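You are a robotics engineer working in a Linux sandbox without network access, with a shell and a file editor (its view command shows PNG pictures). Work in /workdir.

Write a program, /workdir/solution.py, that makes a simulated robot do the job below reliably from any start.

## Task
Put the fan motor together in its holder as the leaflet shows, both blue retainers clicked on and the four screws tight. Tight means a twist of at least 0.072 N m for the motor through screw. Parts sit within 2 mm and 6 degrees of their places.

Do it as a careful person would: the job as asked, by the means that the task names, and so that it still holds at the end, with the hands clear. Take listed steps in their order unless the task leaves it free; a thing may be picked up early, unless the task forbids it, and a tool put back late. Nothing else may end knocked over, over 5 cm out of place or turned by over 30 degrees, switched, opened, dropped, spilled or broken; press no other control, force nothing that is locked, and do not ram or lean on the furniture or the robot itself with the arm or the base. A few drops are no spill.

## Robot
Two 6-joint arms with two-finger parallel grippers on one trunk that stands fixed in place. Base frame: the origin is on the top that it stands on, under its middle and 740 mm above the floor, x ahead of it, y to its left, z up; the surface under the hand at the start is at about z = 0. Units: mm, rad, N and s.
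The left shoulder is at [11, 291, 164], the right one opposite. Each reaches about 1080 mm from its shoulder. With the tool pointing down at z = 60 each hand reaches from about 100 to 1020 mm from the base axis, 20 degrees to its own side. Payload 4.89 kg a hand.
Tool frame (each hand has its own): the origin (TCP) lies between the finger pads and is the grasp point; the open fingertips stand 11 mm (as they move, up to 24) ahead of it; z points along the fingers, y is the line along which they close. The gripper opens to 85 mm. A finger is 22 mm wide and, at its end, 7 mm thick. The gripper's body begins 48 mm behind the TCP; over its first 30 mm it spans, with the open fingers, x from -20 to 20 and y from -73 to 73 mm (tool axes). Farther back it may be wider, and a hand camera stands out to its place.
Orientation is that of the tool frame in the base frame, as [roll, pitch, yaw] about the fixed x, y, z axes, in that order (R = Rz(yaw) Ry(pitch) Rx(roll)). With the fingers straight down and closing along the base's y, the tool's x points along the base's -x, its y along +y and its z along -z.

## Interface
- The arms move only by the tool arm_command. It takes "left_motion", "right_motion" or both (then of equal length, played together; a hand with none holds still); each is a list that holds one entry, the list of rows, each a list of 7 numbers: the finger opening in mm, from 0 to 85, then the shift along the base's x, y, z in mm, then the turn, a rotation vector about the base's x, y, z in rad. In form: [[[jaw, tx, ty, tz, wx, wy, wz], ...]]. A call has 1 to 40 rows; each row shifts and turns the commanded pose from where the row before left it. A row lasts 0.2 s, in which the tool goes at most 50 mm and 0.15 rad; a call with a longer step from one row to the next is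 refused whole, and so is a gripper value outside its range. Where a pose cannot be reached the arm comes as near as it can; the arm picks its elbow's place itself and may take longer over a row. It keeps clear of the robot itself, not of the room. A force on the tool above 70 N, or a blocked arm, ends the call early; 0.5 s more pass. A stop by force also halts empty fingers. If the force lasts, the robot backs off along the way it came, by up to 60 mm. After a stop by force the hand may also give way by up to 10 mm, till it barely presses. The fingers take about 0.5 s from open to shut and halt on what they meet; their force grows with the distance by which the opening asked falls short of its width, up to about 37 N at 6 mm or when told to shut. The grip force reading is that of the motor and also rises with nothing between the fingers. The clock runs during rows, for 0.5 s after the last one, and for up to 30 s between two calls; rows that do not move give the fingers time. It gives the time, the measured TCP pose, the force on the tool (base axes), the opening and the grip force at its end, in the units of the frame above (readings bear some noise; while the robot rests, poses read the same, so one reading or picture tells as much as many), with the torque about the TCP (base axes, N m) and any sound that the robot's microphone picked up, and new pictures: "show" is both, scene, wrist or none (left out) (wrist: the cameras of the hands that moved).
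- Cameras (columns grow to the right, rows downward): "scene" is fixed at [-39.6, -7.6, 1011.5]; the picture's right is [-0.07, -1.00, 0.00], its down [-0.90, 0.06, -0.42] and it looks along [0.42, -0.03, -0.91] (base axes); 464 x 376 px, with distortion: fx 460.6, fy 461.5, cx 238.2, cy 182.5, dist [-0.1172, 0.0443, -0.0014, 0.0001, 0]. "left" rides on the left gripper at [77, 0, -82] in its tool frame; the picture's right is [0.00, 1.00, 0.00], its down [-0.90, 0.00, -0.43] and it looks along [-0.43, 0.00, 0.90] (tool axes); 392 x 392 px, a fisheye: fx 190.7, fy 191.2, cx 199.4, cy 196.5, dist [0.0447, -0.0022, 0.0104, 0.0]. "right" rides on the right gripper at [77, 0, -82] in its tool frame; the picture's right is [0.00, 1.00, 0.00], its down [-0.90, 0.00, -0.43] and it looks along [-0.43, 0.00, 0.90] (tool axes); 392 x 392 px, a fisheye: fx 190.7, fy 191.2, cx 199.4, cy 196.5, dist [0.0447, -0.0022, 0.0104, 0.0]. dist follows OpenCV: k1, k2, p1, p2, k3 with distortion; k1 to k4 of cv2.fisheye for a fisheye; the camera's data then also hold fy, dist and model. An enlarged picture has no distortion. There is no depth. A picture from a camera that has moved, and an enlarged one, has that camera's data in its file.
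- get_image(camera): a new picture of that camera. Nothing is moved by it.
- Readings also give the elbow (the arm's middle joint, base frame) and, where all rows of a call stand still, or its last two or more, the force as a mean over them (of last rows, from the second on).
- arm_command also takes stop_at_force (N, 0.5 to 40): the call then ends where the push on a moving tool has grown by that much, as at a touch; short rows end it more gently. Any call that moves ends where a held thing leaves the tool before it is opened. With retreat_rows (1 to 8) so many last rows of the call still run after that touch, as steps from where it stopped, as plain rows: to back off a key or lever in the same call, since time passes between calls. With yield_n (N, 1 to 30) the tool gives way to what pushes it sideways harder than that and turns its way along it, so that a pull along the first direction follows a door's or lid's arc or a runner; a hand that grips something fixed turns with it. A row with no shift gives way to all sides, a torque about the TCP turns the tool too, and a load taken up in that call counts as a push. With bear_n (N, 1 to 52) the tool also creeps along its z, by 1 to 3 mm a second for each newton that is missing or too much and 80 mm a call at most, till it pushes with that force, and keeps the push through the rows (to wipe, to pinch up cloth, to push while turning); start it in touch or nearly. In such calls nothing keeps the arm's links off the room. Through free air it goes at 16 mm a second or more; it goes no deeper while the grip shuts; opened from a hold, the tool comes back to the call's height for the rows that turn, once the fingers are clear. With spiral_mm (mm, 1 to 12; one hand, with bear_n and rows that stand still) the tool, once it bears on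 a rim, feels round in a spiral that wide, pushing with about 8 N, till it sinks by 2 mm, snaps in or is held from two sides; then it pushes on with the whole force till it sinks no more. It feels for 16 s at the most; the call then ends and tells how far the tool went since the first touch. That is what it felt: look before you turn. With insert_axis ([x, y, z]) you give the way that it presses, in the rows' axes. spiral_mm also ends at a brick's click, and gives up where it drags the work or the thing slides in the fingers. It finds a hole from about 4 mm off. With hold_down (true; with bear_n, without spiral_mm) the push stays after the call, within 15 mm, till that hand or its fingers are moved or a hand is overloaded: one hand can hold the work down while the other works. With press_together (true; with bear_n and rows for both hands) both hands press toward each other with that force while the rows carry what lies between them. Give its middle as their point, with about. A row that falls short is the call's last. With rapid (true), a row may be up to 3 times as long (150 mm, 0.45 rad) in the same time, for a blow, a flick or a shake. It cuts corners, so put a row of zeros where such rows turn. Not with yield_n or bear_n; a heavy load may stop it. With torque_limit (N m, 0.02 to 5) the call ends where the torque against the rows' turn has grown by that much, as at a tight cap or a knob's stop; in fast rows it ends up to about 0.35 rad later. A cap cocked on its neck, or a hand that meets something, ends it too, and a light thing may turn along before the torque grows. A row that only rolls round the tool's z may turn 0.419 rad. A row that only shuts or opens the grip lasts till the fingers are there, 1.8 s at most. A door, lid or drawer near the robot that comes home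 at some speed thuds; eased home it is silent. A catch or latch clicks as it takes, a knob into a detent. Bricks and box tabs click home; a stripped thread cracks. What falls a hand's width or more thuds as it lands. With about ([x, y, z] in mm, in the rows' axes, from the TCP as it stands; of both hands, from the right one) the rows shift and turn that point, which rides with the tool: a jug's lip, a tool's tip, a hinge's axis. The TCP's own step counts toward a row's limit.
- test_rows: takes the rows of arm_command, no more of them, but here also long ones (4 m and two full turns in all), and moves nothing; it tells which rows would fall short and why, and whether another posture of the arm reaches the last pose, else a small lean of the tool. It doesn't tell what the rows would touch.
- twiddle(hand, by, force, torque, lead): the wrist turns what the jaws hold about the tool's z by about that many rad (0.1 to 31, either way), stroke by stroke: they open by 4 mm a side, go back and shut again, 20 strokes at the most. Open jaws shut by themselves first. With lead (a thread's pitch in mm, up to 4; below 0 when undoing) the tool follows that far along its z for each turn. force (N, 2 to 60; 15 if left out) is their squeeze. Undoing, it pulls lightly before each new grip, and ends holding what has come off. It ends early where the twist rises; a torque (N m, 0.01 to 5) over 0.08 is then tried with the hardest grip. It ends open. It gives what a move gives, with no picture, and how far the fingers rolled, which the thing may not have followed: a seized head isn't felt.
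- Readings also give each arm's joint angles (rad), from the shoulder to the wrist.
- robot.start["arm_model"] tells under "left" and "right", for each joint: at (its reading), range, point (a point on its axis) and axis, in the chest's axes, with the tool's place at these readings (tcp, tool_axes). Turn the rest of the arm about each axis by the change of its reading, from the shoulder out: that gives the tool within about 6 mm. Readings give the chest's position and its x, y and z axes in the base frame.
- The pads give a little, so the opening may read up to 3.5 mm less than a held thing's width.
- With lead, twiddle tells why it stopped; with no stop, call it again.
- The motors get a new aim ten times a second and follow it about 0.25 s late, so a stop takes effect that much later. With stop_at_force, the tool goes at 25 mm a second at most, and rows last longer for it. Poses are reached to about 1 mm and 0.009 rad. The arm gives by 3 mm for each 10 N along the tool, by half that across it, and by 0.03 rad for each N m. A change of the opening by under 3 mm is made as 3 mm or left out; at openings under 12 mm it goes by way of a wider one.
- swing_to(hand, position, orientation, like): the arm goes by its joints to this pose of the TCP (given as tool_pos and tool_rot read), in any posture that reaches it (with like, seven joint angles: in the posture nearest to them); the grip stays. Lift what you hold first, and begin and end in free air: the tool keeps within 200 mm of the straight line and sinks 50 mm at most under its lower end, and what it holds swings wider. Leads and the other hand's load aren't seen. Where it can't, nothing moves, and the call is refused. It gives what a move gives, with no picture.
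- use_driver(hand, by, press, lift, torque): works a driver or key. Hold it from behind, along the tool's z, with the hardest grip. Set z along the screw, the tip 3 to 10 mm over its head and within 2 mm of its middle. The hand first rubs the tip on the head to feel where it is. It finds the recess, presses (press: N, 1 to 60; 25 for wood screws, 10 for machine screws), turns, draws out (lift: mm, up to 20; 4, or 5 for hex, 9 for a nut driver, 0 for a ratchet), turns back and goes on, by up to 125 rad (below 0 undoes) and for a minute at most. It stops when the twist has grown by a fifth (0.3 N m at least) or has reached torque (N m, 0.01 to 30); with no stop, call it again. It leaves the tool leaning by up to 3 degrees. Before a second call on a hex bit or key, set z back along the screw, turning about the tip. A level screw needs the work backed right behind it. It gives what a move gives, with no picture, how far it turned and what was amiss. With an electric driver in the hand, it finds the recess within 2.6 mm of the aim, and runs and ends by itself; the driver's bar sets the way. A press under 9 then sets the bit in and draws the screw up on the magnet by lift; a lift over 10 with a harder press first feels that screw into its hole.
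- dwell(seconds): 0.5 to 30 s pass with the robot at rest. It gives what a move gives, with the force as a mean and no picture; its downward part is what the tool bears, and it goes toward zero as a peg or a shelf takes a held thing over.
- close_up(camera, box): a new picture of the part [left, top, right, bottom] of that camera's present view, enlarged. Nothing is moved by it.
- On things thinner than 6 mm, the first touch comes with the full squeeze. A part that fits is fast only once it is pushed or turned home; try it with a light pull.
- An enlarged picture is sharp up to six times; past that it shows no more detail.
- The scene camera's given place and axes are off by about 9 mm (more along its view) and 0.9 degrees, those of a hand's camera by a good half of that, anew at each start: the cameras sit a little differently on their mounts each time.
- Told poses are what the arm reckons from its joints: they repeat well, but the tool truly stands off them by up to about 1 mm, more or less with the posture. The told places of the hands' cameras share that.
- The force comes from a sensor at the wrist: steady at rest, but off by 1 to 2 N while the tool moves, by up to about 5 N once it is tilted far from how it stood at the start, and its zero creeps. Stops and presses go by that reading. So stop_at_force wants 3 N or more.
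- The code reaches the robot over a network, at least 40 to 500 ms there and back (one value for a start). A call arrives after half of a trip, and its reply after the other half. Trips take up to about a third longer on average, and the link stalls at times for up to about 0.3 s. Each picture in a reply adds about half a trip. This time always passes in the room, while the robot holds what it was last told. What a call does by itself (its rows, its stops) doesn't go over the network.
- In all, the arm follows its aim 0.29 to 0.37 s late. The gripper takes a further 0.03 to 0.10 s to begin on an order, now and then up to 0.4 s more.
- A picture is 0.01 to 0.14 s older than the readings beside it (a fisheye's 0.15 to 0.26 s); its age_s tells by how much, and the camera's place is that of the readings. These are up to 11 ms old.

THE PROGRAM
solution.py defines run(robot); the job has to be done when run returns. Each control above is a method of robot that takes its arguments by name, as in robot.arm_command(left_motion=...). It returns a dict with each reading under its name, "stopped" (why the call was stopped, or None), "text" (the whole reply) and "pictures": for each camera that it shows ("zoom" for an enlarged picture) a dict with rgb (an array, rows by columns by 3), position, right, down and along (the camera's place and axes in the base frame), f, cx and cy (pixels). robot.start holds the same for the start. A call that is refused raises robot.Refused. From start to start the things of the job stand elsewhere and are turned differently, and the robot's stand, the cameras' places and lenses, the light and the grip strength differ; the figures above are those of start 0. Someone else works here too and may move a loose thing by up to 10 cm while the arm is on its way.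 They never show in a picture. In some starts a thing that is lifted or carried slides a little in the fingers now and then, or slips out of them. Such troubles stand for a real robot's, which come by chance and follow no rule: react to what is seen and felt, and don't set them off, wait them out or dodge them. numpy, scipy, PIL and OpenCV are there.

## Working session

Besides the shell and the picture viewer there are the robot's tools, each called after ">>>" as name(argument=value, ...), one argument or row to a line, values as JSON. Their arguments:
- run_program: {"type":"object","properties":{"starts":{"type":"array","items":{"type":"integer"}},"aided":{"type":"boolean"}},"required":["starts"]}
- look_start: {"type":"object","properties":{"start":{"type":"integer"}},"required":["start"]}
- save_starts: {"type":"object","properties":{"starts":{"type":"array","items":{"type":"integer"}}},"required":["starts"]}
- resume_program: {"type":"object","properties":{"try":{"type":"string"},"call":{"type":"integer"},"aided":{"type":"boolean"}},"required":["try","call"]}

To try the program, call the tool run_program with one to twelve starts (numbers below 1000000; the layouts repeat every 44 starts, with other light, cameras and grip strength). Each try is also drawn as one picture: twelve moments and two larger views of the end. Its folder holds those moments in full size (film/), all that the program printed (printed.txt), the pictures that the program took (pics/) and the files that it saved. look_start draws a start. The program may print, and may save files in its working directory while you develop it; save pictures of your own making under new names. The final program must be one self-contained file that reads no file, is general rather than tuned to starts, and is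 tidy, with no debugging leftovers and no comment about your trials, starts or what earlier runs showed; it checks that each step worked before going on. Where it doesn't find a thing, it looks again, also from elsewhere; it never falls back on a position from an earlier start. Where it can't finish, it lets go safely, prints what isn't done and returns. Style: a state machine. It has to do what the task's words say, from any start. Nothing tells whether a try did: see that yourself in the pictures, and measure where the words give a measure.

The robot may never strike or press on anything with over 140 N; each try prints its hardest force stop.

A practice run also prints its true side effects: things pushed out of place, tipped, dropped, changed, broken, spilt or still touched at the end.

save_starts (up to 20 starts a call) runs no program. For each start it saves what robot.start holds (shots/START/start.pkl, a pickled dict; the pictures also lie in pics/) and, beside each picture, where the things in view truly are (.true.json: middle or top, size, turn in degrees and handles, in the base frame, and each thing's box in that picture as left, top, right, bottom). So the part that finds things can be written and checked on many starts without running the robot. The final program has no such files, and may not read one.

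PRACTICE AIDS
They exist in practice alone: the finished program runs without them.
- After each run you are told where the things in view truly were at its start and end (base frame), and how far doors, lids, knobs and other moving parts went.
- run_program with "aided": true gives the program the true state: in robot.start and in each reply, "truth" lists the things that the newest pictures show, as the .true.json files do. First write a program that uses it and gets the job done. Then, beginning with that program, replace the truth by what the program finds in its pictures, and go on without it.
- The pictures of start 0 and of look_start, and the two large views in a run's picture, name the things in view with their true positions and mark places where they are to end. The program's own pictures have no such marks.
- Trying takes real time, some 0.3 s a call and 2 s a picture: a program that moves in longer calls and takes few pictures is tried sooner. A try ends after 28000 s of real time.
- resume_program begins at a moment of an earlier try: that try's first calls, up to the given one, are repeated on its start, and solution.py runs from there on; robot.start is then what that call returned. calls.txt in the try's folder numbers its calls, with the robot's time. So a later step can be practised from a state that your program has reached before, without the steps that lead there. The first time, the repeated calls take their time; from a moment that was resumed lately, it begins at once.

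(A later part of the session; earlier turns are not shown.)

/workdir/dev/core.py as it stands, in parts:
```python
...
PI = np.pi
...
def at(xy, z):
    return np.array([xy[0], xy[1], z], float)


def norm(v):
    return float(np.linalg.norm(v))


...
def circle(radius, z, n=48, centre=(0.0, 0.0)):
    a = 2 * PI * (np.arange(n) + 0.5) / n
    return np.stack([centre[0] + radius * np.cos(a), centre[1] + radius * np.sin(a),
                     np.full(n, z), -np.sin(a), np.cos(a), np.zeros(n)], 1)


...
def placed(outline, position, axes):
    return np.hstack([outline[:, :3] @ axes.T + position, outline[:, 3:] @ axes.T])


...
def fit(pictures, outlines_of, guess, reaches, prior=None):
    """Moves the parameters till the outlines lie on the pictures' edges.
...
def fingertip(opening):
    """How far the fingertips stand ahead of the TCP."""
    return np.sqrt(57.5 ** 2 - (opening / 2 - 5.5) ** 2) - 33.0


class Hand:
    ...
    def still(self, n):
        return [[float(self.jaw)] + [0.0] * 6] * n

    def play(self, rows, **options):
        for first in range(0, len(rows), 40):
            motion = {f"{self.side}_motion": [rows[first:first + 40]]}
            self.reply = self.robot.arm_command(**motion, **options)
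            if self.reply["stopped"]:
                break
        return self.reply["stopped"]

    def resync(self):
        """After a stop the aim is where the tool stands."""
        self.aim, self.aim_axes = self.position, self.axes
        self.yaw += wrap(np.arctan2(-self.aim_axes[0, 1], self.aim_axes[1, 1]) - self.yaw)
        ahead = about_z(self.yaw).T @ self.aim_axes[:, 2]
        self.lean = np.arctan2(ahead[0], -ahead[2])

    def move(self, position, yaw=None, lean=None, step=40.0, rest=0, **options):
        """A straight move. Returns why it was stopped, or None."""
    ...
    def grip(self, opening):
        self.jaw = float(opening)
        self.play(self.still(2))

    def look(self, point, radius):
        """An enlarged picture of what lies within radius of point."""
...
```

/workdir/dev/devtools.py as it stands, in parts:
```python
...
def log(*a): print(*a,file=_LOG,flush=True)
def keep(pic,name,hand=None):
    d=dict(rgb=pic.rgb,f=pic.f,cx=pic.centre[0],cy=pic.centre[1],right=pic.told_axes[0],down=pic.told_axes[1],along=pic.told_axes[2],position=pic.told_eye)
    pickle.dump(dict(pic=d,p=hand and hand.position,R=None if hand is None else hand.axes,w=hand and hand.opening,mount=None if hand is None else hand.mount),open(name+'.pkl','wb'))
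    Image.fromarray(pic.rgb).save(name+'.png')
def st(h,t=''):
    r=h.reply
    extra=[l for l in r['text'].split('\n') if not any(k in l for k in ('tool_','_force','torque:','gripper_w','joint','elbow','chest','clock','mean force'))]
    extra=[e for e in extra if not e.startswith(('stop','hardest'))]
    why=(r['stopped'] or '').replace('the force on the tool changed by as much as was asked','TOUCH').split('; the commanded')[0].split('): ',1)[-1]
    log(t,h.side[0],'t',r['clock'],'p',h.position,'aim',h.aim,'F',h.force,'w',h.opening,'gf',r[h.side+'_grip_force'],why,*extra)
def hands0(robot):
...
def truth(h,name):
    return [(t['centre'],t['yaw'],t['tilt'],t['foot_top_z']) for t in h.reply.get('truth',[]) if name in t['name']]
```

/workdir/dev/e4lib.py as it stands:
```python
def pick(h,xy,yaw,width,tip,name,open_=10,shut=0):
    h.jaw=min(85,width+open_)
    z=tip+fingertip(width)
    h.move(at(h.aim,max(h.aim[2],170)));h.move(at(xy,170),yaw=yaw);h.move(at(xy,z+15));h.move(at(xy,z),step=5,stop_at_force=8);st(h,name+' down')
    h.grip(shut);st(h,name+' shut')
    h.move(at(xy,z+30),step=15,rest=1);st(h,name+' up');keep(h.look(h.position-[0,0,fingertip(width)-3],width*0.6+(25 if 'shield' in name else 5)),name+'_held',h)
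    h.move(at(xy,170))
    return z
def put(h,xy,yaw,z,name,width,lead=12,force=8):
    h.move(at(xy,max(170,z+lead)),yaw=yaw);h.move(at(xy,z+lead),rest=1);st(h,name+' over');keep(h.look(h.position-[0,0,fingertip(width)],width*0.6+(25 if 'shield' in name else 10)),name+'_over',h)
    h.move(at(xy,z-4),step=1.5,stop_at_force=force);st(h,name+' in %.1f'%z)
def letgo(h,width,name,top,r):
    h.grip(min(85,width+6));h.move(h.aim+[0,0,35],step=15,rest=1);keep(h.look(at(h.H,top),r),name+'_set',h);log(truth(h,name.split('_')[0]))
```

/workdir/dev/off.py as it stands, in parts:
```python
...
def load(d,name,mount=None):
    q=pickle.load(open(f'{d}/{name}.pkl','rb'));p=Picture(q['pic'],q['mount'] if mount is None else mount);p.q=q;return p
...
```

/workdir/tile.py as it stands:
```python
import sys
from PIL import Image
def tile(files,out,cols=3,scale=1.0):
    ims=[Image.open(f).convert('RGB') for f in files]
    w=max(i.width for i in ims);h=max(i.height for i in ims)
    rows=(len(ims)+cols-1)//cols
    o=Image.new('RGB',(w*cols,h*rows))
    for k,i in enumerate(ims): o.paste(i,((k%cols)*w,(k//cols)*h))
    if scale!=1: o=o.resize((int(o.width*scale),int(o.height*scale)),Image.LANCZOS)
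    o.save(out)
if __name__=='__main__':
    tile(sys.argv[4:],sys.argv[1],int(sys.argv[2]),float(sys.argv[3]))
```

```bash
cd /workdir; python3 -c "
import json
for c in ('scene','left','right'):
  t=json.load(open('shots/0/pics/000_%s.true.json'%c))
  for k in (t if isinstance(t,list) else t.get('things',t)): print(c,k)
" | cut -c1-400; tail -3 runs/009_start0/calls.txt; cat dev/e4.py; cat runs/008_start0/log.txt | cut -c1-170 | head -60
```

```text
scene {'name': 'rear end shield', 'centre': [160.0, -6.0, 17.0], 'size': [68.0, 68.0, 34.0], 'yaw': 100.0, 'tilt': 0, 'foot_top_z': [0.0, 34.0], 'box': [215, 276, 254, 317]}
scene {'name': 'wound stator', 'centre': [261.0, 200.0, 21.0], 'size': [62.0, 62.0, 42.0], 'yaw': 173.0, 'tilt': 0, 'foot_top_z': [0.0, 42.0], 'box': [121, 240, 155, 271]}
scene {'name': 'front end shield', 'centre': [437.0, 94.0, 18.0], 'size': [68.0, 68.0, 35.0], 'yaw': 31.0, 'tilt': 0, 'foot_top_z': [0.0, 35.0], 'box': [166, 162, 206, 202]}
scene {'name': 'motor rotor', 'centre': [377.0, 213.0, 78.0], 'size': [35.0, 35.0, 156.0], 'yaw': 143.0, 'tilt': 7, 'foot_top_z': [-3.0, 158.0], 'box': [119, 176, 138, 215]}
scene {'name': 'black spacer sleeve', 'centre': [234.0, -220.0, 5.0], 'size': [13.0, 14.0, 10.0], 'yaw': 45.0, 'tilt': 0, 'foot_top_z': [0.0, 10.0], 'box': [325, 254, 332, 261]}
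scene {'name': 'oil felt ring', 'centre': [229.0, -64.0, 5.0], 'size': [23.0, 23.0, 10.0], 'yaw': -110.0, 'tilt': 0, 'foot_top_z': [0.0, 10.0], 'box': [253, 258, 264, 270]}
scene {'name': 'bronze bush', 'centre': [165.0, -142.0, 6.0], 'size': [14.0, 14.0, 12.0], 'yaw': -128.0, 'tilt': 0, 'foot_top_z': [0.0, 12.0], 'box': [294, 287, 301, 294]}
scene {'name': 'red thrust washer', 'centre': [183.0, -193.0, 2.0], 'size': [15.0, 16.0, 4.0], 'yaw': -98.0, 'tilt': 0, 'foot_top_z': [0.0, 4.0], 'box': [315, 278, 323, 285]}
scene {'name': 'oil felt ring', 'centre': [267.0, 92.0, 5.0], 'size': [23.0, 23.0, 10.0], 'yaw': 158.0, 'tilt': 0, 'foot_top_z': [0.0, 10.0], 'box': [183, 246, 194, 257]}
scene {'name': 'bronze bush', 'centre': [448.0, -21.0, 6.0], 'size': [14.0, 14.0, 12.0], 'yaw': 33.0, 'tilt': 0, 'foot_top_z': [0.0, 12.0], 'box': [230, 173, 236, 180]}
scene {'name': 'red thrust washer', 'centre': [315.0, -348.0, 2.0], 'size': [15.0, 16.0, 4.0], 'yaw': -104.0, 'tilt': 0, 'foot_top_z': [0.0, 4.0], 'box': [374, 217, 382, 224]}
scene {'name': 'blue bearing retainer', 'centre': [156.0, -300.0, 5.0], 'size': [29.0, 29.0, 11.0], 'yaw': 89.0, 'tilt': 0, 'foot_top_z': [0.0, 11.0]}
scene {'name': 'blue bearing retainer', 'centre': [382.0, -115.0, 5.0], 'size': [29.0, 29.0, 11.0], 'yaw': -115.0, 'tilt': 0, 'foot_top_z': [0.0, 11.0], 'box': [269, 193, 282, 206]}
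scene {'name': 'motor through screw', 'centre': [410.0, -190.0, 30.0], 'size': [9.0, 9.0, 52.0], 'yaw': -90.0, 'tilt': 0, 'foot_top_z': [4.0, 56.0]}
scene {'name': 'motor through screw', 'centre': [410.0, -220.0, 30.0], 'size': [9.0, 9.0, 52.0], 'yaw': -90.0, 'tilt': 0, 'foot_top_z': [4.0, 56.0]}
scene {'name': 'motor through screw', 'centre': [410.0, -250.0, 30.0], 'size': [9.0, 9.0, 52.0], 'yaw': -90.0, 'tilt': 0, 'foot_top_z': [4.0, 56.0]}
left {'name': 'rear end shield', 'centre': [160.0, -6.0, 17.0], 'size': [68.0, 68.0, 34.0], 'yaw': 100.0, 'tilt': 0, 'foot_top_z': [0.0, 34.0], 'box': [128, -36, 174, -10]}
left {'name': 'wound stator', 'centre': [261.0, 200.0, 21.0], 'size': [62.0, 62.0, 42.0], 'yaw': 173.0, 'tilt': 0, 'foot_top_z': [0.0, 42.0], 'box': [235, -12, 287, 31]}
left {'name': 'front end shield', 'centre': [437.0, 94.0, 18.0], 'size': [68.0, 68.0, 35.0], 'yaw': 31.0, 'tilt': 0, 'foot_top_z': [0.0, 35.0], 'box': [176, 68, 227, 115]}
left {'name': 'motor rotor', 'centre': [377.0, 213.0, 78.0], 'size': [35.0, 35.0, 156.0], 'yaw': 143.0, 'tilt': 7, 'foot_top_z': [-3.0, 158.0], 'box': [258, 40, 306, 75]}
left {'name': 'black spacer sleeve', 'centre': [234.0, -220.0, 5.0], 'size': [13.0, 14.0, 10.0], 'yaw': 45.0, 'tilt': 0, 'foot_top_z': [0.0, 10.0], 'box': [52, 14, 65, 27]}
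left {'name': 'oil felt ring', 'centre': [229.0, -64.0, 5.0], 'size': [23.0, 23.0, 10.0], 'yaw': -110.0, 'tilt': 0, 'foot_top_z': [0.0, 10.0], 'box': [114, -7, 132, 9]}
left {'name': 'bronze bush', 'centre': [165.0, -142.0, 6.0], 'size': [14.0, 14.0, 12.0], 'yaw': -128.0, 'tilt': 0, 'foot_top_z': [0.0, 12.0], 'box': [82, -23, 97, -10]}
left {'name': 'red thrust washer', 'centre': [183.0, -193.0, 2.0], 'size': [15.0, 16.0, 4.0], 'yaw': -98.0, 'tilt': 0, 'foot_top_z': [0.0, 4.0], 'box': [64, -8, 76, 3]}
left {'name': 'oil felt ring', 'centre': [267.0, 92.0, 5.0], 'size': [23.0, 23.0, 10.0], 'yaw': 158.0, 'tilt': 0, 'foot_top_z': [0.0, 10.0], 'box': [195, 4, 208, 17]}
left {'name': 'bronze bush', 'centre': [448.0, -21.0, 6.0], 'size': [14.0, 14.0, 12.0], 'yaw': 33.0, 'tilt': 0, 'foot_top_z': [0.0, 12.0], 'box': [139, 95, 149, 103]}
left {'name': 'red thrust washer', 'centre': [315.0, -348.0, 2.0], 'size': [15.0, 16.0, 4.0], 'yaw': -104.0, 'tilt': 0, 'foot_top_z': [0.0, 4.0], 'box': [16, 63, 25, 73]}
left {'name': 'blue bearing retainer', 'centre': [156.0, -300.0, 5.0], 'size': [29.0, 29.0, 11.0], 'yaw': 89.0, 'tilt': 0, 'foot_top_z': [0.0, 11.0], 'box': [22, -5, 42, 13]}
left {'name': 'blue bearing retainer', 'centre': [382.0, -115.0, 5.0], 'size': [29.0, 29.0, 11.0], 'yaw': -115.0, 'tilt': 0, 'foot_top_z': [0.0, 11.0], 'box': [91, 64, 109, 83]}
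left {'name': 'motor through screw', 'centre': [410.0, -190.0, 30.0], 'size': [9.0, 9.0, 52.0], 'yaw': -90.0, 'tilt': 0, 'foot_top_z': [4.0, 56.0], 'box': [55, 87, 66, 95]}
left {'name': 'motor through screw', 'centre': [410.0, -220.0, 30.0], 'size': [9.0, 9.0, 52.0], 'yaw': -90.0, 'tilt': 0, 'foot_top_z': [4.0, 56.0], 'box': [44, 89, 55, 99]}
left {'name': 'motor through screw', 'centre': [410.0, -250.0, 30.0], 'size': [9.0, 9.0, 52.0], 'yaw': -90.0, 'tilt': 0, 'foot_top_z': [4.0, 56.0], 'box': [34, 92, 46, 101]}
right {'name': 'rear end shield', 'centre': [160.0, -6.0, 17.0], 'size': [68.0, 68.0, 34.0], 'yaw': 100.0, 'tilt': 0, 'foot_top_z': [0.0, 34.0], 'box': [320, -18, 377, 30]}
right {'name': 'wound stator', 'centre': [261.0, 200.0, 21.0], 'size': [62.0, 62.0, 42.0], 'yaw': 173.0, 'tilt': 0, 'foot_top_z': [0.0, 42.0], 'box': [382, 37, 416, 83]}
right {'name': 'front end shield', 'centre': [437.0, 94.0, 18.0], 'size': [68.0, 68.0, 35.0], 'yaw': 31.0, 'tilt': 0, 'foot_top_z': [0.0, 35.0], 'box': [352, 96, 387, 143]}
right {'name': 'motor rotor', 'centre': [377.0, 213.0, 78.0], 'size': [35.0, 35.0, 156.0], 'yaw': 143.0, 'tilt': 7, 'foot_top_z': [-3.0, 158.0], 'box': [394, 91, 425, 119]}
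right {'name': 'black spacer sleeve', 'centre': [234.0, -220.0, 5.0], 'size': [13.0, 14.0, 10.0], 'yaw': 45.0, 'tilt': 0, 'foot_top_z': [0.0, 10.0], 'box': [252, 3, 263, 12]}
right {'name': 'oil felt ring', 'centre': [229.0, -64.0, 5.0], 'size': [23.0, 23.0, 10.0], 'yaw': -110.0, 'tilt': 0, 'foot_top_z': [0.0, 10.0], 'box': [316, 12, 334, 30]}
right {'name': 'bronze bush', 'centre': [165.0, -142.0, 6.0], 'size': [14.0, 14.0, 12.0], 'yaw': -128.0, 'tilt': 0, 'foot_top_z': [0.0, 12.0], 'box': [285, -20, 300, -8]}
right {'name': 'red thrust washer', 'centre': [183.0, -193.0, 2.0], 'size': [15.0, 16.0, 4.0], 'yaw': -98.0, 'tilt': 0, 'foot_top_z': [0.0, 4.0], 'box': [263, -15, 274, -6]}
right {'name': 'oil felt ring', 'centre': [267.0, 92.0, 5.0], 'size': [23.0, 23.0, 10.0], 'yaw': 158.0, 'tilt': 0, 'foot_top_z': [0.0, 10.0], 'box': [367, 46, 383, 63]}
right {'name': 'bronze bush', 'centre': [448.0, -21.0, 6.0], 'size': [14.0, 14.0, 12.0], 'yaw': 33.0, 'tilt': 0, 'foot_top_z': [0.0, 12.0], 'box': [331, 114, 340, 122]}
right {'name': 'red thrust washer', 'centre': [315.0, -348.0, 2.0], 'size': [15.0, 16.0, 4.0], 'yaw': -104.0, 'tilt': 0, 'foot_top_z': [0.0, 4.0], 'box': [188, 37, 196, 45]}
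right {'name': 'blue bearing retainer', 'centre': [156.0, -300.0, 5.0], 'size': [29.0, 29.0, 11.0], 'yaw': 89.0, 'tilt': 0, 'foot_top_z': [0.0, 11.0], 'box': [209, -35, 226, -20]}
right {'name': 'blue bearing retainer', 'centre': [382.0, -115.0, 5.0], 'size': [29.0, 29.0, 11.0], 'yaw': -115.0, 'tilt': 0, 'foot_top_z': [0.0, 11.0], 'box': [295, 73, 313, 92]}
right {'name': 'motor through screw', 'centre': [410.0, -190.0, 30.0], 'size': [9.0, 9.0, 52.0], 'yaw': -90.0, 'tilt': 0, 'foot_top_z': [4.0, 56.0], 'box': [274, 85, 284, 92]}
right {'name': 'motor through screw', 'centre': [410.0, -220.0, 30.0], 'size': [9.0, 9.0, 52.0], 'yaw': -90.0, 'tilt': 0, 'foot_top_z': [4.0, 56.0], 'box': [259, 84, 268, 90]}
right {'name': 'motor through screw', 'centre': [410.0, -250.0, 30.0], 'size': [9.0, 9.0, 52.0], 'yaw': -90.0, 'tilt': 0, 'foot_top_z': [4.0, 56.0]}
101 174.2 s close_up
102 176.3 s arm_command
103 178.1 s arm_command
def pick(h,xy,yaw,width,tip,name,open_=10):
    h.jaw=min(85,width+open_)
    z=tip+fingertip(width)
    h.move(at(h.aim,max(h.aim[2],170)));h.move(at(xy,170),yaw=yaw);h.move(at(xy,z+15));h.move(at(xy,z),step=5,stop_at_force=8);st(h,name+' down')
    h.grip(0);st(h,name+' shut')
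    h.move(at(xy,z+30),step=15,rest=1);st(h,name+' up');keep(h.look(h.position-[0,0,fingertip(width)-3],width*0.6+(25 if 'shield' in name else 5)),name+'_held',h)
    h.move(at(xy,170))
    return z
def put(h,xy,yaw,z,name,width,lead=12,force=8):
    h.move(at(xy,max(170,z+lead)),yaw=yaw);h.move(at(xy,z+lead),rest=1);st(h,name+' over');keep(h.look(h.position-[0,0,fingertip(width)],width*0.6+(25 if 'shield' in name else 10)),name+'_over',h)
    h.move(at(xy,z-4),step=1.5,stop_at_force=force);st(h,name+' in %.1f'%z)
def letgo(h,width,name,top,r):
    h.grip(min(85,width+6));h.move(h.aim+[0,0,35],step=15,rest=1);keep(h.look(at(h.H,top),r),name+'_set',h);log(truth(h,name.split('_')[0]))
def run(robot):
    L,R=hands0(robot)
    L.H=L.H-[0.68,-1.13]
    L.move([420,330,330]);R.move([400,-200,330])
    z=pick(R,[160.3,-6],0.17,30,6,'rear_shield',8);put(R,R.H,0,z+30,'rear_shield',30);letgo(R,30,'rear_shield',45,50)
    z=pick(R,[165.35,-142.15],0,14,6,'bush');put(R,R.H,0,z+40,'bush',14);letgo(R,14,'bush',50,20)
    z=pick(R,[229.85,-63.65],1.57,24,6,'felt');put(R,R.H,0,z+40,'felt',24,lead=16);letgo(R,24,'felt',50,20)
    z=pick(R,[382.8,-115.35],1.57,30,3,'retainer');put(R,R.H,0,z+45,'retainer',30);
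    R.move(R.aim-[0,0,12],step=1,stop_at_force=35);st(R,'press')
    letgo(R,30,'retainer',55,20)
    R.grip(0);R.move(at(R.H,56+24.2+3));R.move(at(R.H,56+24.2-14),step=1,stop_at_force=40);st(R,'press2');R.move(R.aim+[0,0,30]);letgo(R,30,'retainer_2',55,20)
    z=pick(R,[183.35,-193.35],0,16,1,'washer');put(R,R.H,0,z+54.5,'washer',16);letgo(R,16,'washer',58,20)
    R.move([400,-200,330])
    z=pick(L,[261.3,200.1],3.01-PI,62,17,'stator',12);put(L,L.H,0,z+49,'stator',62);letgo(L,62,'stator',80,50)
rear_shield down r t 13.6 p [160.5  -5.6  29.5] aim [160.3   -6.    29.71] F [0.2 0.1 0.2] w 37.5 gf 0.0 
rear_shield shut r t 15.3 p [160.3  -5.8  29.6] aim [160.3   -6.    29.71] F [-0.2 -0.7  1.8] w 28.8 gf 36.4 
rear_shield up r t 17.1 p [160.5  -6.   59.6] aim [160.3   -6.    59.71] F [ 0.3 -0.1 -0.9] w 28.8 gf 37.0 
rear_shield over r t 24.1 p [320.4 -25.2  71.4] aim [320.26 -25.18  71.71] F [ 0.4  0.3 -0.6] w 28.8 gf 37.0 
rear_shield in 59.7 r t 28.5 p [320.5 -25.   59.3] aim [320.5 -25.   59.3] F [ 0.5 -0.2  0.6] w 28.8 gf 36.8 stopped in row 11 (right hand): the force on the tool changed
[([320.0, -25.0, 47.0], 90.0, 0, [30.0, 64.0])]
bush down r t 40.7 p [ 165.5 -141.9   31.1] aim [ 165.35 -142.15   30.48] F [ 0.3 -0.2  0.1] w 23.9 gf 0.1 
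bush shut r t 42.5 p [ 165.4 -142.    31. ] aim [ 165.35 -142.15   30.48] F [0.2 0.  0. ] w 14.0 gf 36.6 
bush up r t 44.3 p [ 165.2 -142.1   60.9] aim [ 165.35 -142.15   60.48] F [ 0.3 -0.3 -0.3] w 14.0 gf 36.6 
bush over r t 51.1 p [320.5 -24.6  83. ] aim [320.26 -25.18  82.48] F [0.3 0.4 0.4] w 14.0 gf 37.5 
bush in 70.5 r t 55.3 p [320.6 -24.6  71.1] aim [320.6 -24.6  71.1] F [0.3 0.  0.8] w 14.0 gf 36.7 stopped in row 11 (right hand): the force on the tool changed by as muc
[([320.0, -25.0, 46.0], -127.0, 0, [40.0, 52.0]), ([448.0, -21.0, 6.0], 33.0, 0, [0.0, 12.0])]
felt down r t 69.0 p [229.2 -63.5  30.3] aim [229.85 -63.65  30.13] F [0.1 0.1 0.2] w 34.0 gf 0.0 
felt shut r t 70.9 p [229.1 -63.5  30.8] aim [229.85 -63.65  30.13] F [0.  0.  1.5] w 20.5 gf 36.9 
felt up r t 72.7 p [229.5 -64.2  60.2] aim [229.85 -63.65  60.13] F [ 0.3  0.  -0.1] w 20.5 gf 36.3 
felt over r t 81.1 p [320.5 -24.9  86.3] aim [320.26 -25.18  86.13] F [0.  0.1 0.2] w 20.5 gf 36.7 
felt in 70.1 r t 84.2 p [320.1 -24.8  82.4] aim [320.1 -24.8  82.4] F [0.3 0.1 1. ] w 20.5 gf 36.8 stopped in row 6 (right hand): the force on the tool changed by as much
[([320.0, -27.0, 53.0], 160.0, 31, [41.0, 65.0]), ([267.0, 92.0, 5.0], 158.0, 0, [0.0, 10.0])]
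retainer down r t 98.0 p [ 383.  -116.1   26.6] aim [ 382.8  -115.35   26.71] F [0.5 0.  0.5] w 40.0 gf 0.1 
retainer shut r t 99.7 p [ 382.9 -116.2   26.4] aim [ 382.8  -115.35   26.71] F [ 0.1 -0.1  0.8] w 0.0 gf 28.9 
retainer up r t 101.5 p [ 382.6 -116.1   56.9] aim [ 382.8  -115.35   56.71] F [0.2 0.1 0.2] w 0.0 gf 29.2 
retainer over r t 110.1 p [321.  -25.4  86. ] aim [320.26 -25.18  83.71] F [0.6 0.8 7. ] w 0.0 gf 28.9 
retainer in 71.7 r t 112.9 p [321.2 -25.4  85.9] aim [321.2 -25.4  85.9] F [ 0.5 -0.1  2.1] w 0.0 gf 29.8 stopped in row 4 (right hand): the force on the tool changed by 
press r t 116.5 p [320.1 -25.6  84.5] aim [320.1 -25.6  84.5] F [-4.4 -4.6 29.8] w 0.0 gf 29.5 
[([156.0, -300.0, 5.0], 89.0, 0, [0.0, 11.0]), ([288.0, -129.0, 5.0], -119.0, 0, [0.0, 11.0])]
press2 r t 130.3 p [320.4 -24.1  75.6] aim [320.4 -24.1  75.6] F [-4.7 -0.6 23.4] w 0.0 gf 29.7 
[([156.0, -300.0, 5.0], 89.0, 0, [0.0, 11.0]), ([288.0, -129.0, 5.0], -119.0, 0, [0.0, 11.0])]
washer down r t 143.7 p [ 183.7 -193.7   25.9] aim [ 183.35 -193.35   25.45] F [0.2 0.1 0.3] w 26.0 gf 0.0 
washer shut r t 145.0 p [ 184.1 -193.3   27.9] aim [ 183.35 -193.35   25.45] F [-6.4 -3.3 28.4] w 0.0 gf 26.8 stopped in row 1 (right hand): the force on the tool passed 
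washer up r t 146.6 p [ 183.5 -193.7   56. ] aim [ 183.5 -193.7   56. ] F [-0.2  0.4  0. ] w 0.0 gf 29.7 stopped in row 3 (right hand): the held thing left the tool; the 
washer over r t 153.5 p [319.9 -25.9  92. ] aim [320.26 -25.18  91.95] F [0.1 0.2 0.3] w 0.0 gf 29.8  stops so far: 1, the hardest at 73 N
washer in 79.9 r t 157.8 p [320.  -25.7  75.8] aim [320.26 -25.18  75.95] F [-0.2 -0.2  0.8] w 0.0 gf 29.9  stops so far: 1, the hardest at 73 N
[([180.0, -189.0, 2.0], -97.0, 0, [0.0, 4.0]), ([315.0, -348.0, 2.0], -104.0, 0, [0.0, 4.0])]
stator down l t 173.2 p [261.4 198.9  34.9] aim [261.3  200.1   35.54] F [-0.6  0.5 -0.4] w 74.3 gf 0.0  stops so far: 1, the hardest at 73 N
stator shut l t 175.6 p [261.  199.1  35. ] aim [261.3  200.1   35.54] F [-0.8  0.8  0.6] w 62.1 gf 36.7  stops so far: 1, the hardest at 73 N
stator up l t 177.6 p [261.3 199.4  64.7] aim [261.3  200.1   65.54] F [-1.   0.5 -4.9] w 62.1 gf 36.9  stops so far: 1, the hardest at 73 N
stator over l t 184.6 p [319.9 -26.6  95.3] aim [319.7  -25.21  96.54] F [-0.6  0.  -5.1] w 62.1 gf 36.6  stops so far: 1, the hardest at 73 N
stator in 84.5 l t 188.8 p [319.8 -26.2  84. ] aim [319.8 -26.2  84. ] F [ 0.3  0.1 -2.6] w 62.1 gf 36.4 stopped in row 11 (left hand): the force on the tool changed by a
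[([320.0, -26.0, 70.0], 180.0, 0, [49.0, 91.0])]
```

```bash
cd /workdir/dev; cat > e6.py <<'EOF'
def near(h,name,xy,z=5,r=120):
    h.look(at(xy,z),r)
    t=sorted(truth(h,name),key=lambda t:np.hypot(t[0][0]-xy[0],t[0][1]-xy[1]));log(name,t)
    return np.array(t[0][0][:2])
def find(h,xy,z,E,name):
    pic=h.look(at(xy,z),24)
    x,q=fit([pic],lambda x:[placed(E,at(x,0),np.eye(3))],xy,[20,12,8,5,3,2]);log(name,'found',x,q);keep(pic,name+'_table',h);return x
WASH=np.vstack([circle(8,3.5),circle(4.25,3.2)])
RET=np.vstack([circle(15,10.5),circle(4.8,9)])
def run(robot):
    L,R=hands0(robot)
    L.H=L.H-[0.68,-1.13]
    xy=np.array([382.8,-115.35])
    R.jaw=40
    for k in range(3):
        R.move(at(R.aim,170));R.move(at(xy,170),yaw=0);R.move(at(xy,70),rest=2);new=near(R,'retainer',xy)
        if norm(new-xy)<4: break
        xy=new
    xy=find(R,xy,10,RET,'ret')
    z=3+fingertip(30)
    R.move(at(xy,z+10));R.move(at(xy,z),step=5,stop_at_force=8);st(R,'down');R.grip(0);st(R,'shut')
    R.move(at(xy,z+30),step=15,rest=1);st(R,'up');keep(R.look(R.position-[0,0,fingertip(30)-3],24),'ret_held',R);R.move(at(xy,170))
    put(R,R.H,0,z+45,'retainer',30,lead=16)
    R.move(R.aim-[0,0,10],step=0.7,stop_at_force=15);st(R,'press15');log(R.reply['text'])
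    keep(R.look(at(R.H,55),24),'ret_p15',R);log(truth(R,'retainer'))
    letgo(R,30,'retainer',55,22)
    R.grip(19);st(R,'g');R.move(at(R.H,56+24.2+10));R.move(at(R.H,56+24.2-10),step=1,stop_at_force=40);st(R,'press2');log(R.reply['text'])
    R.move(R.aim+[0,0,30]);keep(R.look(at(R.H,55),22),'ret_p2',R);log(truth(R,'retainer'))
EOF
cat core.py devtools.py e4lib.py e6.py > ../solution.py
```

```text
(no output)
```

>>> resume_program(
  try="009_start0",
  call=56,
  aided=true,
)

```text
start 0: the program ran to its end; ended at 149 s after 28 calls; force stops 0; side effects: none; picture: runs/010_start0/film.png
truly, at the start (base frame, mm): rear end shield middle [160.0, -6.0, 17.0], turned 100.0 degrees; wound stator middle [261.0, 200.0, 21.0], turned 173.0 degrees; front end shield middle [437.0, 94.0, 18.0], turned 31.0 degrees; motor rotor middle [377.0, 213.0, 78.0], turned 143.0 degrees; black spacer sleeve middle [234.0, -220.0, 5.0], turned 45.0 degrees; oil felt ring middle [229.0, -64.0, 5.0], turned -110.0 degrees; bronze bush middle [165.0, -142.0, 6.0], turned -128.0 degrees; red thrust washer middle [183.0, -193.0, 2.0], turned -98.0 degrees; oil felt ring middle [267.0, 92.0, 5.0], turned 158.0 degrees; bronze bush middle [448.0, -21.0, 6.0], turned 33.0 degrees; red thrust washer middle [315.0, -348.0, 2.0], turned -104.0 degrees; blue bearing retainer middle [156.0, -300.0, 5.0], turned 89.0 degrees; blue bearing retainer middle [382.0, -115.0, 5.0], turned -115.0 degrees; motor through screw middle [410.0, -190.0, 30.0], turned -90.0 degrees; motor through screw middle [410.0, -220.0, 30.0], turned -90.0 degrees; motor through screw middle [410.0, -250.0, 30.0], turned -90.0 degrees
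truly, at the end (base frame, mm): rear end shield middle [321.0, -24.0, 47.0], turned 90.0 degrees; wound stator middle [261.0, 200.0, 21.0], turned 173.0 degrees; front end shield middle [437.0, 94.0, 18.0], turned 31.0 degrees; motor rotor middle [377.0, 213.0, 78.0], turned 143.0 degrees; black spacer sleeve middle [234.0, -220.0, 5.0], turned 45.0 degrees; oil felt ring middle [321.0, -25.0, 45.0], turned 157.0 degrees; bronze bush middle [321.0, -24.0, 46.0], turned -128.0 degrees; red thrust washer middle [183.0, -193.0, 2.0], turned -98.0 degrees; oil felt ring middle [267.0, 92.0, 5.0], turned 158.0 degrees; bronze bush middle [448.0, -21.0, 6.0], turned 33.0 degrees; red thrust washer middle [315.0, -348.0, 2.0], turned -104.0 degrees; blue bearing retainer middle [156.0, -300.0, 5.0], turned 89.0 degrees; blue bearing retainer middle [288.0, -129.0, 5.0], turned -119.0 degrees; motor through screw middle [410.0, -190.0, 30.0], turned -90.0 degrees; motor through screw middle [410.0, -220.0, 30.0], turned -90.0 degrees; motor through screw middle [410.0, -250.0, 30.0], turned -90.0 degrees
```

```bash
cd /workdir; cat runs/010_start0/log.txt | cut -c1-260; python3 tile.py t.png 3 1 runs/010_start0/ret*.png
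```

```text
retainer [([382.0, -115.0, 5.0], -115.0, 0, [0.0, 11.0]), ([156.0, -300.0, 5.0], 89.0, 0, [0.0, 11.0])]
ret found [ 381.82 -115.42] 0.5625
down r t 116.0 p [ 381.6 -115.5   27.1] aim [ 381.82 -115.42   26.71] F [-0.1  0.1  0.3] w 40.0 gf 0.0 
shut r t 117.7 p [ 381.5 -115.5   27. ] aim [ 381.82 -115.42   26.71] F [-0.1  0.2  0.4] w 0.0 gf 27.6 
up r t 119.5 p [ 381.4 -115.6   56.6] aim [ 381.82 -115.42   56.71] F [ 0.4 -0.2  0. ] w 0.0 gf 27.4 
retainer over r t 125.9 p [319.8 -25.1  88.6] aim [320.26 -25.18  87.71] F [0.  0.1 0.7] w 0.0 gf 27.6 
retainer in 71.7 r t 130.2 p [319.9 -25.   76.1] aim [319.9 -25.   76.1] F [-0.7 -0.7  3.2] w 0.0 gf 26.9 TOUCH
press15 r t 133.2 p [319.9 -24.9  76.1] aim [319.9 -24.9  76.1] F [ 0.2 -0.1  1.7] w 0.0 gf 27.3 TOUCH
clock: 133.2
left_tool_pos: [420.5, 329.5, 329.2]
left_tool_rot: [-3.14, 0.0, -3.14]
left_ft_force: [-0.8, -0.2, -0.1]
left_wrist_torque: [0.04, -0.12, 0.02]
left_gripper_width: 85.1
left_grip_force: 0.1
left_joint angles: [-0.124, -0.349, 0.0, 1.899, 1.55, 1.569, -0.122]
left_elbow: [-83.1, 395.0, 562.9]
right_tool_pos: [319.9, -24.9, 76.1]
right_tool_rot: [-3.138, 0.0, -3.14]
right_ft_force: [0.2, -0.1, 1.7]
right_wrist_torque: [0.03, 0.02, 0.02]
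right_gripper_width: 0.0
right_grip_force: 27.3
right_joint angles: [0.703, 0.155, 0.0, 2.159, 2.313, 1.573, 0.702]
right_elbow: [106.1, -372.1, 583.8]
right joints allow a turn about the tool's z of: [2.269, -3.665]
chest position: [-0.0, -0.1, 164.2]
chest axes: [[1.0, 0.0, 0.0], [0.0, 1.0, 0.0], [0.0, 0.0, 1.0]]
stopped in row 10 (right hand): the force on the tool changed by as much as was asked; the commanded pose now lies on the row's line, as far along as the tool got
[([156.0, -300.0, 5.0], 89.0, 0, [0.0, 11.0]), ([288.0, -129.0, 5.0], -119.0, 0, [0.0, 11.0])]
[([156.0, -300.0, 5.0], 89.0, 0, [0.0, 11.0]), ([288.0, -129.0, 5.0], -119.0, 0, [0.0, 11.0])]
g r t 140.4 p [319.8 -25.  110.7] aim [319.9 -24.9 111.1] F [-0.3  0.2 -0.1] w 18.9 gf 0.1 
press2 r t 147.0 p [320.7 -24.7  73.2] aim [320.26 -25.18  70.2 ] F [-1.9 -1.3  8.1] w 18.9 gf 0.0 
clock: 147.0
left_tool_pos: [420.4, 329.5, 329.2]
left_tool_rot: [-3.14, 0.0, -3.14]
left_ft_force: [-0.9, -0.3, -0.1]
left_wrist_torque: [0.06, -0.13, 0.02]
left_gripper_width: 85.1
left_grip_force: 0.0
left_joint angles: [-0.124, -0.349, 0.0, 1.899, 1.55, 1.569, -0.122]
left_elbow: [-82.9, 395.0, 563.1]
right_tool_pos: [320.7, -24.7, 73.2]
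right_tool_rot: [3.133, 0.002, -3.14]
right_ft_force: [-1.9, -1.3, 8.1]
right_wrist_torque: [-0.03, 0.05, 0.02]
right_gripper_width: 18.9
right_grip_force: 0.0
right_joint angles: [0.698, 0.159, 0.0, 2.168, 2.332, 1.566, 0.696]
right_elbow: [107.1, -372.0, 584.0]
right joints allow a turn about the tool's z of: [2.269, -3.665]
chest position: [-0.0, -0.1, 164.2]
chest axes: [[1.0, 0.0, 0.0001], [0.0, 1.0, 0.0], [-0.0001, 0.0, 1.0]]
[([156.0, -300.0, 5.0], 89.0, 0, [0.0, 11.0]), ([288.0, -129.0, 5.0], -119.0, 0, [0.0, 11.0])]
```

```bash
cd /workdir/dev; sed -i 's/xy=np.array(\[382.8,-115.35\])/xy=np.array([288.,-129.])/' e6.py; sed -i "s/;log(R.reply\['text'\])//g" e6.py; cat core.py devtools.py e4lib.py e6.py > ../solution.py; sed -n 57,72p ../runs/010_start0/calls.txt
```

```text
57 103.1 s get_image
58 103.8 s get_image
59 104.6 s get_image
60 106.8 s arm_command
61 109.1 s arm_command
62 111.4 s arm_command
63 112.0 s close_up
64 112.7 s close_up
65 114.4 s arm_command
66 116.0 s arm_command
67 117.7 s arm_command
68 119.5 s arm_command
69 120.0 s close_up
70 122.1 s arm_command
71 123.9 s arm_command
72 125.9 s arm_command
```

>>> resume_program(
  try="010_start0",
  call=70,
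  aided=true,
)

```text
start 0: the program ran to its end; ended at 169 s after 28 calls; force stops 0; side effects: none; picture: runs/011_start0/film.png
truly, at the start (base frame, mm): rear end shield middle [160.0, -6.0, 17.0], turned 100.0 degrees; wound stator middle [261.0, 200.0, 21.0], turned 173.0 degrees; front end shield middle [437.0, 94.0, 18.0], turned 31.0 degrees; motor rotor middle [377.0, 213.0, 78.0], turned 143.0 degrees; black spacer sleeve middle [234.0, -220.0, 5.0], turned 45.0 degrees; oil felt ring middle [229.0, -64.0, 5.0], turned -110.0 degrees; bronze bush middle [165.0, -142.0, 6.0], turned -128.0 degrees; red thrust washer middle [183.0, -193.0, 2.0], turned -98.0 degrees; oil felt ring middle [267.0, 92.0, 5.0], turned 158.0 degrees; bronze bush middle [448.0, -21.0, 6.0], turned 33.0 degrees; red thrust washer middle [315.0, -348.0, 2.0], turned -104.0 degrees; blue bearing retainer middle [156.0, -300.0, 5.0], turned 89.0 degrees; blue bearing retainer middle [382.0, -115.0, 5.0], turned -115.0 degrees; motor through screw middle [410.0, -190.0, 30.0], turned -90.0 degrees; motor through screw middle [410.0, -220.0, 30.0], turned -90.0 degrees; motor through screw middle [410.0, -250.0, 30.0], turned -90.0 degrees
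truly, at the end (base frame, mm): rear end shield middle [321.0, -25.0, 47.0], turned 90.0 degrees; wound stator middle [261.0, 200.0, 21.0], turned 173.0 degrees; front end shield middle [437.0, 94.0, 18.0], turned 31.0 degrees; motor rotor middle [377.0, 213.0, 78.0], turned 143.0 degrees; black spacer sleeve middle [234.0, -220.0, 5.0], turned 45.0 degrees; oil felt ring middle [321.0, -24.0, 45.0], turned 158.0 degrees; bronze bush middle [321.0, -24.0, 46.0], turned -128.0 degrees; red thrust washer middle [183.0, -193.0, 2.0], turned -98.0 degrees; oil felt ring middle [267.0, 92.0, 5.0], turned 158.0 degrees; bronze bush middle [448.0, -21.0, 6.0], turned 33.0 degrees; red thrust washer middle [315.0, -348.0, 2.0], turned -104.0 degrees; blue bearing retainer middle [156.0, -300.0, 5.0], turned 89.0 degrees; blue bearing retainer middle [321.0, -25.0, 52.0], turned -120.0 degrees; motor through screw middle [410.0, -190.0, 30.0], turned -90.0 degrees; motor through screw middle [410.0, -220.0, 30.0], turned -90.0 degrees; motor through screw middle [410.0, -250.0, 30.0], turned -90.0 degrees
```

```bash
cd /workdir; cat runs/011_start0/log.txt | cut -c1-260; python3 tile.py t.png 4 1 runs/011_start0/ret*.png; ls runs/011_start0
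```

```text
retainer [([288.0, -129.0, 5.0], -119.0, 0, [0.0, 11.0]), ([156.0, -300.0, 5.0], 89.0, 0, [0.0, 11.0])]
ret found [ 287.   -129.04] 0.5208333333333334
down r t 135.0 p [ 287.1 -128.4   27.2] aim [ 287.   -129.04   26.71] F [-0.1  0.   0.3] w 40.0 gf 0.0 
shut r t 136.7 p [ 287.  -128.5   27.1] aim [ 287.   -129.04   26.71] F [-0.4  0.3  0.6] w 29.7 gf 36.1 
up r t 138.6 p [ 287.1 -128.8   56.7] aim [ 287.   -129.04   56.71] F [-0.1 -0.1 -0.2] w 29.7 gf 37.0 
retainer over r t 144.9 p [320.6 -24.6  87.6] aim [320.26 -25.18  87.71] F [-0.2 -0.2  0.5] w 29.7 gf 37.0 
retainer in 71.7 r t 149.6 p [320.3 -24.8  73.1] aim [320.3 -24.8  73.1] F [0.  0.1 1.2] w 29.7 gf 36.8 TOUCH
press15 r t 152.6 p [320.4 -24.4  73.2] aim [320.4 -24.4  73.2] F [-0.7 -0.1  1.5] w 29.7 gf 36.7 TOUCH
[([156.0, -300.0, 5.0], 89.0, 0, [0.0, 11.0]), ([321.0, -24.0, 52.0], -119.0, 0, [46.0, 57.0])]
[([156.0, -300.0, 5.0], 89.0, 0, [0.0, 11.0]), ([321.0, -24.0, 52.0], -119.0, 0, [46.0, 57.0])]
g r t 159.9 p [320.3 -24.7 107.9] aim [320.4 -24.4 108.2] F [ 0.   0.  -0.2] w 18.4 gf 0.0 
press2 r t 166.5 p [320.8 -24.5  79.6] aim [320.8 -24.5  79.6] F [-4.9 -1.4 23.4] w 20.0 gf 4.8 
[([156.0, -300.0, 5.0], 89.0, 0, [0.0, 11.0]), ([321.0, -25.0, 52.0], -120.0, 0, [46.0, 57.0])]
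calls.txt
film
film.png
log.txt
pics
printed.txt
ret_held.pkl
ret_held.png
ret_p15.pkl
ret_p15.png
ret_p2.pkl
ret_p2.png
ret_table.pkl
ret_table.png
retainer_over.pkl
retainer_over.png
retainer_set.pkl
retainer_set.png
solution.py
```

View /workdir/t.png

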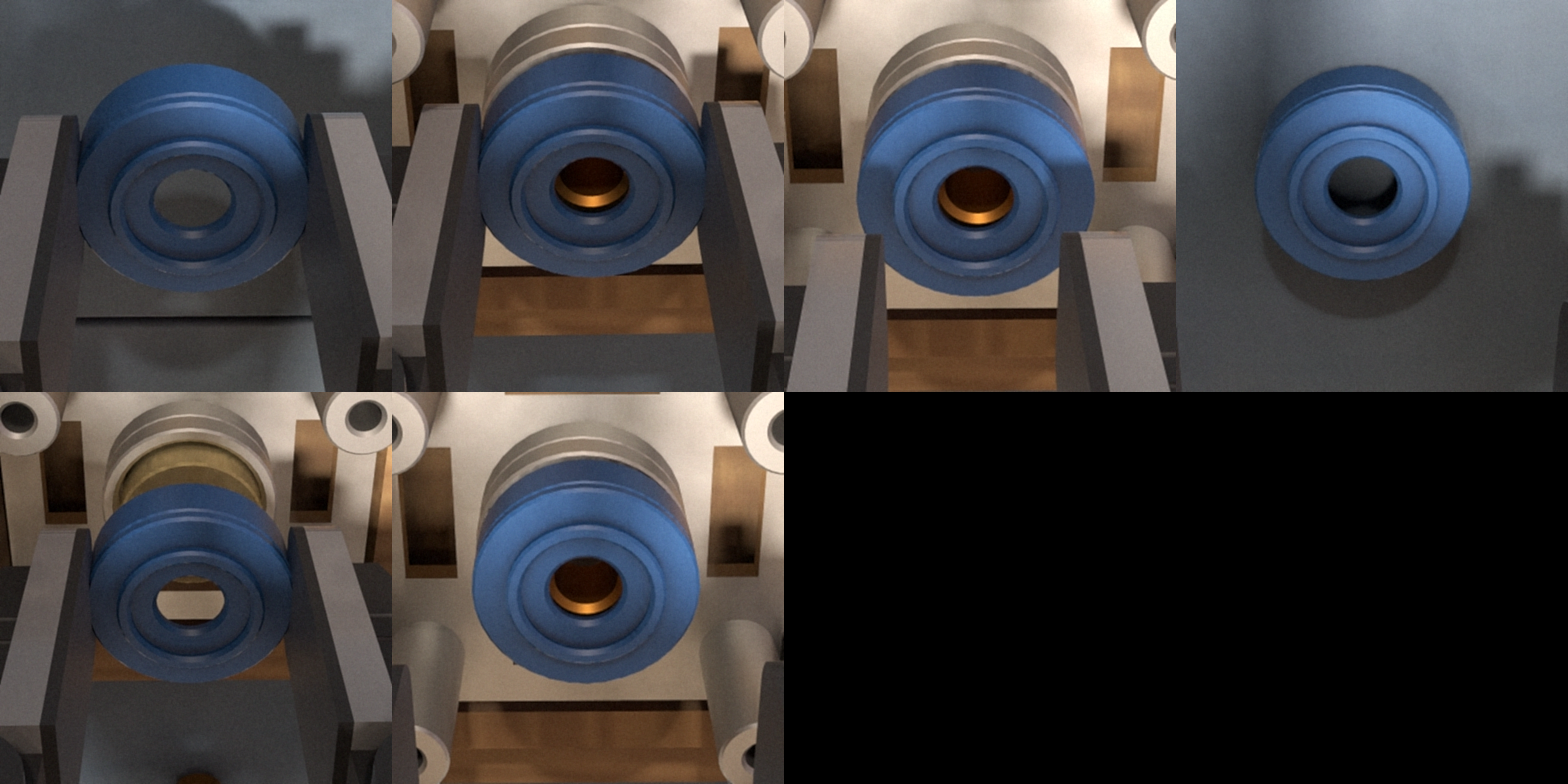

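```bash
cd /workdir/dev; tail -4 ../runs/011_start0/calls.txt; cat > e7.py <<'EOF'
def near(h,name,xy,z=5,r=120):
    h.look(at(xy,z),r)
    t=sorted(truth(h,name),key=lambda t:np.hypot(t[0][0]-xy[0],t[0][1]-xy[1]));log(name,t)
    return np.array(t[0][0][:2])
def find(h,xy,z,E,name):
    pic=h.look(at(xy,z),24)
    x,q=fit([pic],lambda x:[placed(E,at(x,0),np.eye(3))],xy,[20,12,8,5,3,2]);log(name,'found',x,q);keep(pic,name+'_table',h);return x
WASH=np.vstack([circle(8,3.5),circle(4.25,3.2)])
def pickwasher(R,xy,yaw=0):
    R.jaw=22;R.move(at(R.aim,max(R.aim[2],200)));R.move(at(xy,200),yaw=yaw);R.move(at(xy,50),rest=1);xy=find(R,xy,4,WASH,'w')
    R.move(at(xy,28));R.move(at(xy,21),step=0.7,stop_at_force=3);st(R,'touch')
    R.move(at(xy,R.aim[2]+0.5),rest=1);st(R,'raised')
    R.grip(13);st(R,'shut');z=R.aim[2]
    R.move(R.aim+[0,0,20],rest=1);st(R,'up');keep(R.look(R.position-[0,0,22],15),'w_held',R)
    R.move(at(xy,200));return z
EOF
cat > e8.py <<'EOF'
def run(robot):
    L,R=hands0(robot)
    L.H=L.H-[0.68,-1.13]
    R.grip(12);st(R,'g');R.move(at(R.H,57+24.5+5));R.move(at(R.H,57+24.5-5),step=1,stop_at_force=4);st(R,'touch')
    for n in (10,20,30,40,50):
        R.play(R.still(6),bear_n=n);st(R,'bear %d'%n)
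    R.resync();R.move(R.aim+[0,0,30]);keep(R.look(at(R.H,55),22),'ret_p2',R);log(truth(R,'retainer'))
    R.move(at(R.H,57+24.5+5));R.move(at(R.H,57+24.5-5),step=0.7,stop_at_force=3);st(R,'touch')
    z=pickwasher(R,np.array([183.35,-193.35]))
    put(R,R.H,0,z+53.5,'washer',16,force=4);letgo(R,16,'washer',58,20)
    R.move([400,-200,330])
    z=pick(L,[261.3,200.1],3.01-PI,62,17,'stator',12);put(L,L.H,0,z+49,'stator',62);letgo(L,62,'stator',80,50)
    L.move(at(L.aim,330))
    L.move([377,213,260],rest=1);keep(L.look([377,213,120],70),'rotor_a',L);log(truth(L,'rotor'))
    L.move([377,213,260],yaw=1.2,rest=1);keep(L.look([377,213,120],70),'rotor_b',L)
EOF
cat core.py devtools.py e4lib.py e7.py e8.py > ../solution.py
```

```text
95 161.2 s arm_command
96 166.5 s arm_command
97 167.9 s arm_command
98 168.6 s close_up
```

>>> resume_program(
  try="011_start0",
  call=98,
  aided=true,
)

```text
start 0: the program ran to its end; ended at 269 s after 54 calls; force stops 0; side effects: none; picture: runs/012_start0/film.png
truly, at the start (base frame, mm): rear end shield middle [160.0, -6.0, 17.0], turned 100.0 degrees; wound stator middle [261.0, 200.0, 21.0], turned 173.0 degrees; front end shield middle [437.0, 94.0, 18.0], turned 31.0 degrees; motor rotor middle [377.0, 213.0, 78.0], turned 143.0 degrees; black spacer sleeve middle [234.0, -220.0, 5.0], turned 45.0 degrees; oil felt ring middle [229.0, -64.0, 5.0], turned -110.0 degrees; bronze bush middle [165.0, -142.0, 6.0], turned -128.0 degrees; red thrust washer middle [183.0, -193.0, 2.0], turned -98.0 degrees; oil felt ring middle [267.0, 92.0, 5.0], turned 158.0 degrees; bronze bush middle [448.0, -21.0, 6.0], turned 33.0 degrees; red thrust washer middle [315.0, -348.0, 2.0], turned -104.0 degrees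; blue bearing retainer middle [156.0, -300.0, 5.0], turned 89.0 degrees; blue bearing retainer middle [382.0, -115.0, 5.0], turned -115.0 degrees; motor through screw middle [410.0, -190.0, 30.0], turned -90.0 degrees; motor through screw middle [410.0, -220.0, 30.0], turned -90.0 degrees; motor through screw middle [410.0, -250.0, 30.0], turned -90.0 degrees
truly, at the end (base frame, mm): rear end shield middle [320.0, -25.0, 47.0], turned 90.0 degrees; wound stator middle [320.0, -25.0, 70.0], turned 180.0 degrees; front end shield middle [437.0, 94.0, 18.0], turned 31.0 degrees; motor rotor middle [377.0, 213.0, 78.0], turned 143.0 degrees; black spacer sleeve middle [234.0, -220.0, 5.0], turned 45.0 degrees; red thrust washer middle [320.0, -25.0, 56.0], turned -96.0 degrees; oil felt ring middle [267.0, 92.0, 5.0], turned 158.0 degrees; bronze bush middle [448.0, -21.0, 6.0], turned 33.0 degrees; red thrust washer middle [315.0, -348.0, 2.0], turned -104.0 degrees; blue bearing retainer middle [156.0, -300.0, 5.0], turned 89.0 degrees; blue bearing retainer middle [320.0, -25.0, 51.0], turned -120.0 degrees; motor through screw middle [410.0, -190.0, 30.0], turned -90.0 degrees; motor through screw middle [410.0, -220.0, 30.0], turned -90.0 degrees; motor through screw middle [410.0, -250.0, 30.0], turned -90.0 degrees; motor through screw middle [410.0, -280.0, 30.0], turned -90.0 degrees; electric cross screwdriver middle [419.0, -385.0, 159.0], turned -90.0 degrees
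```

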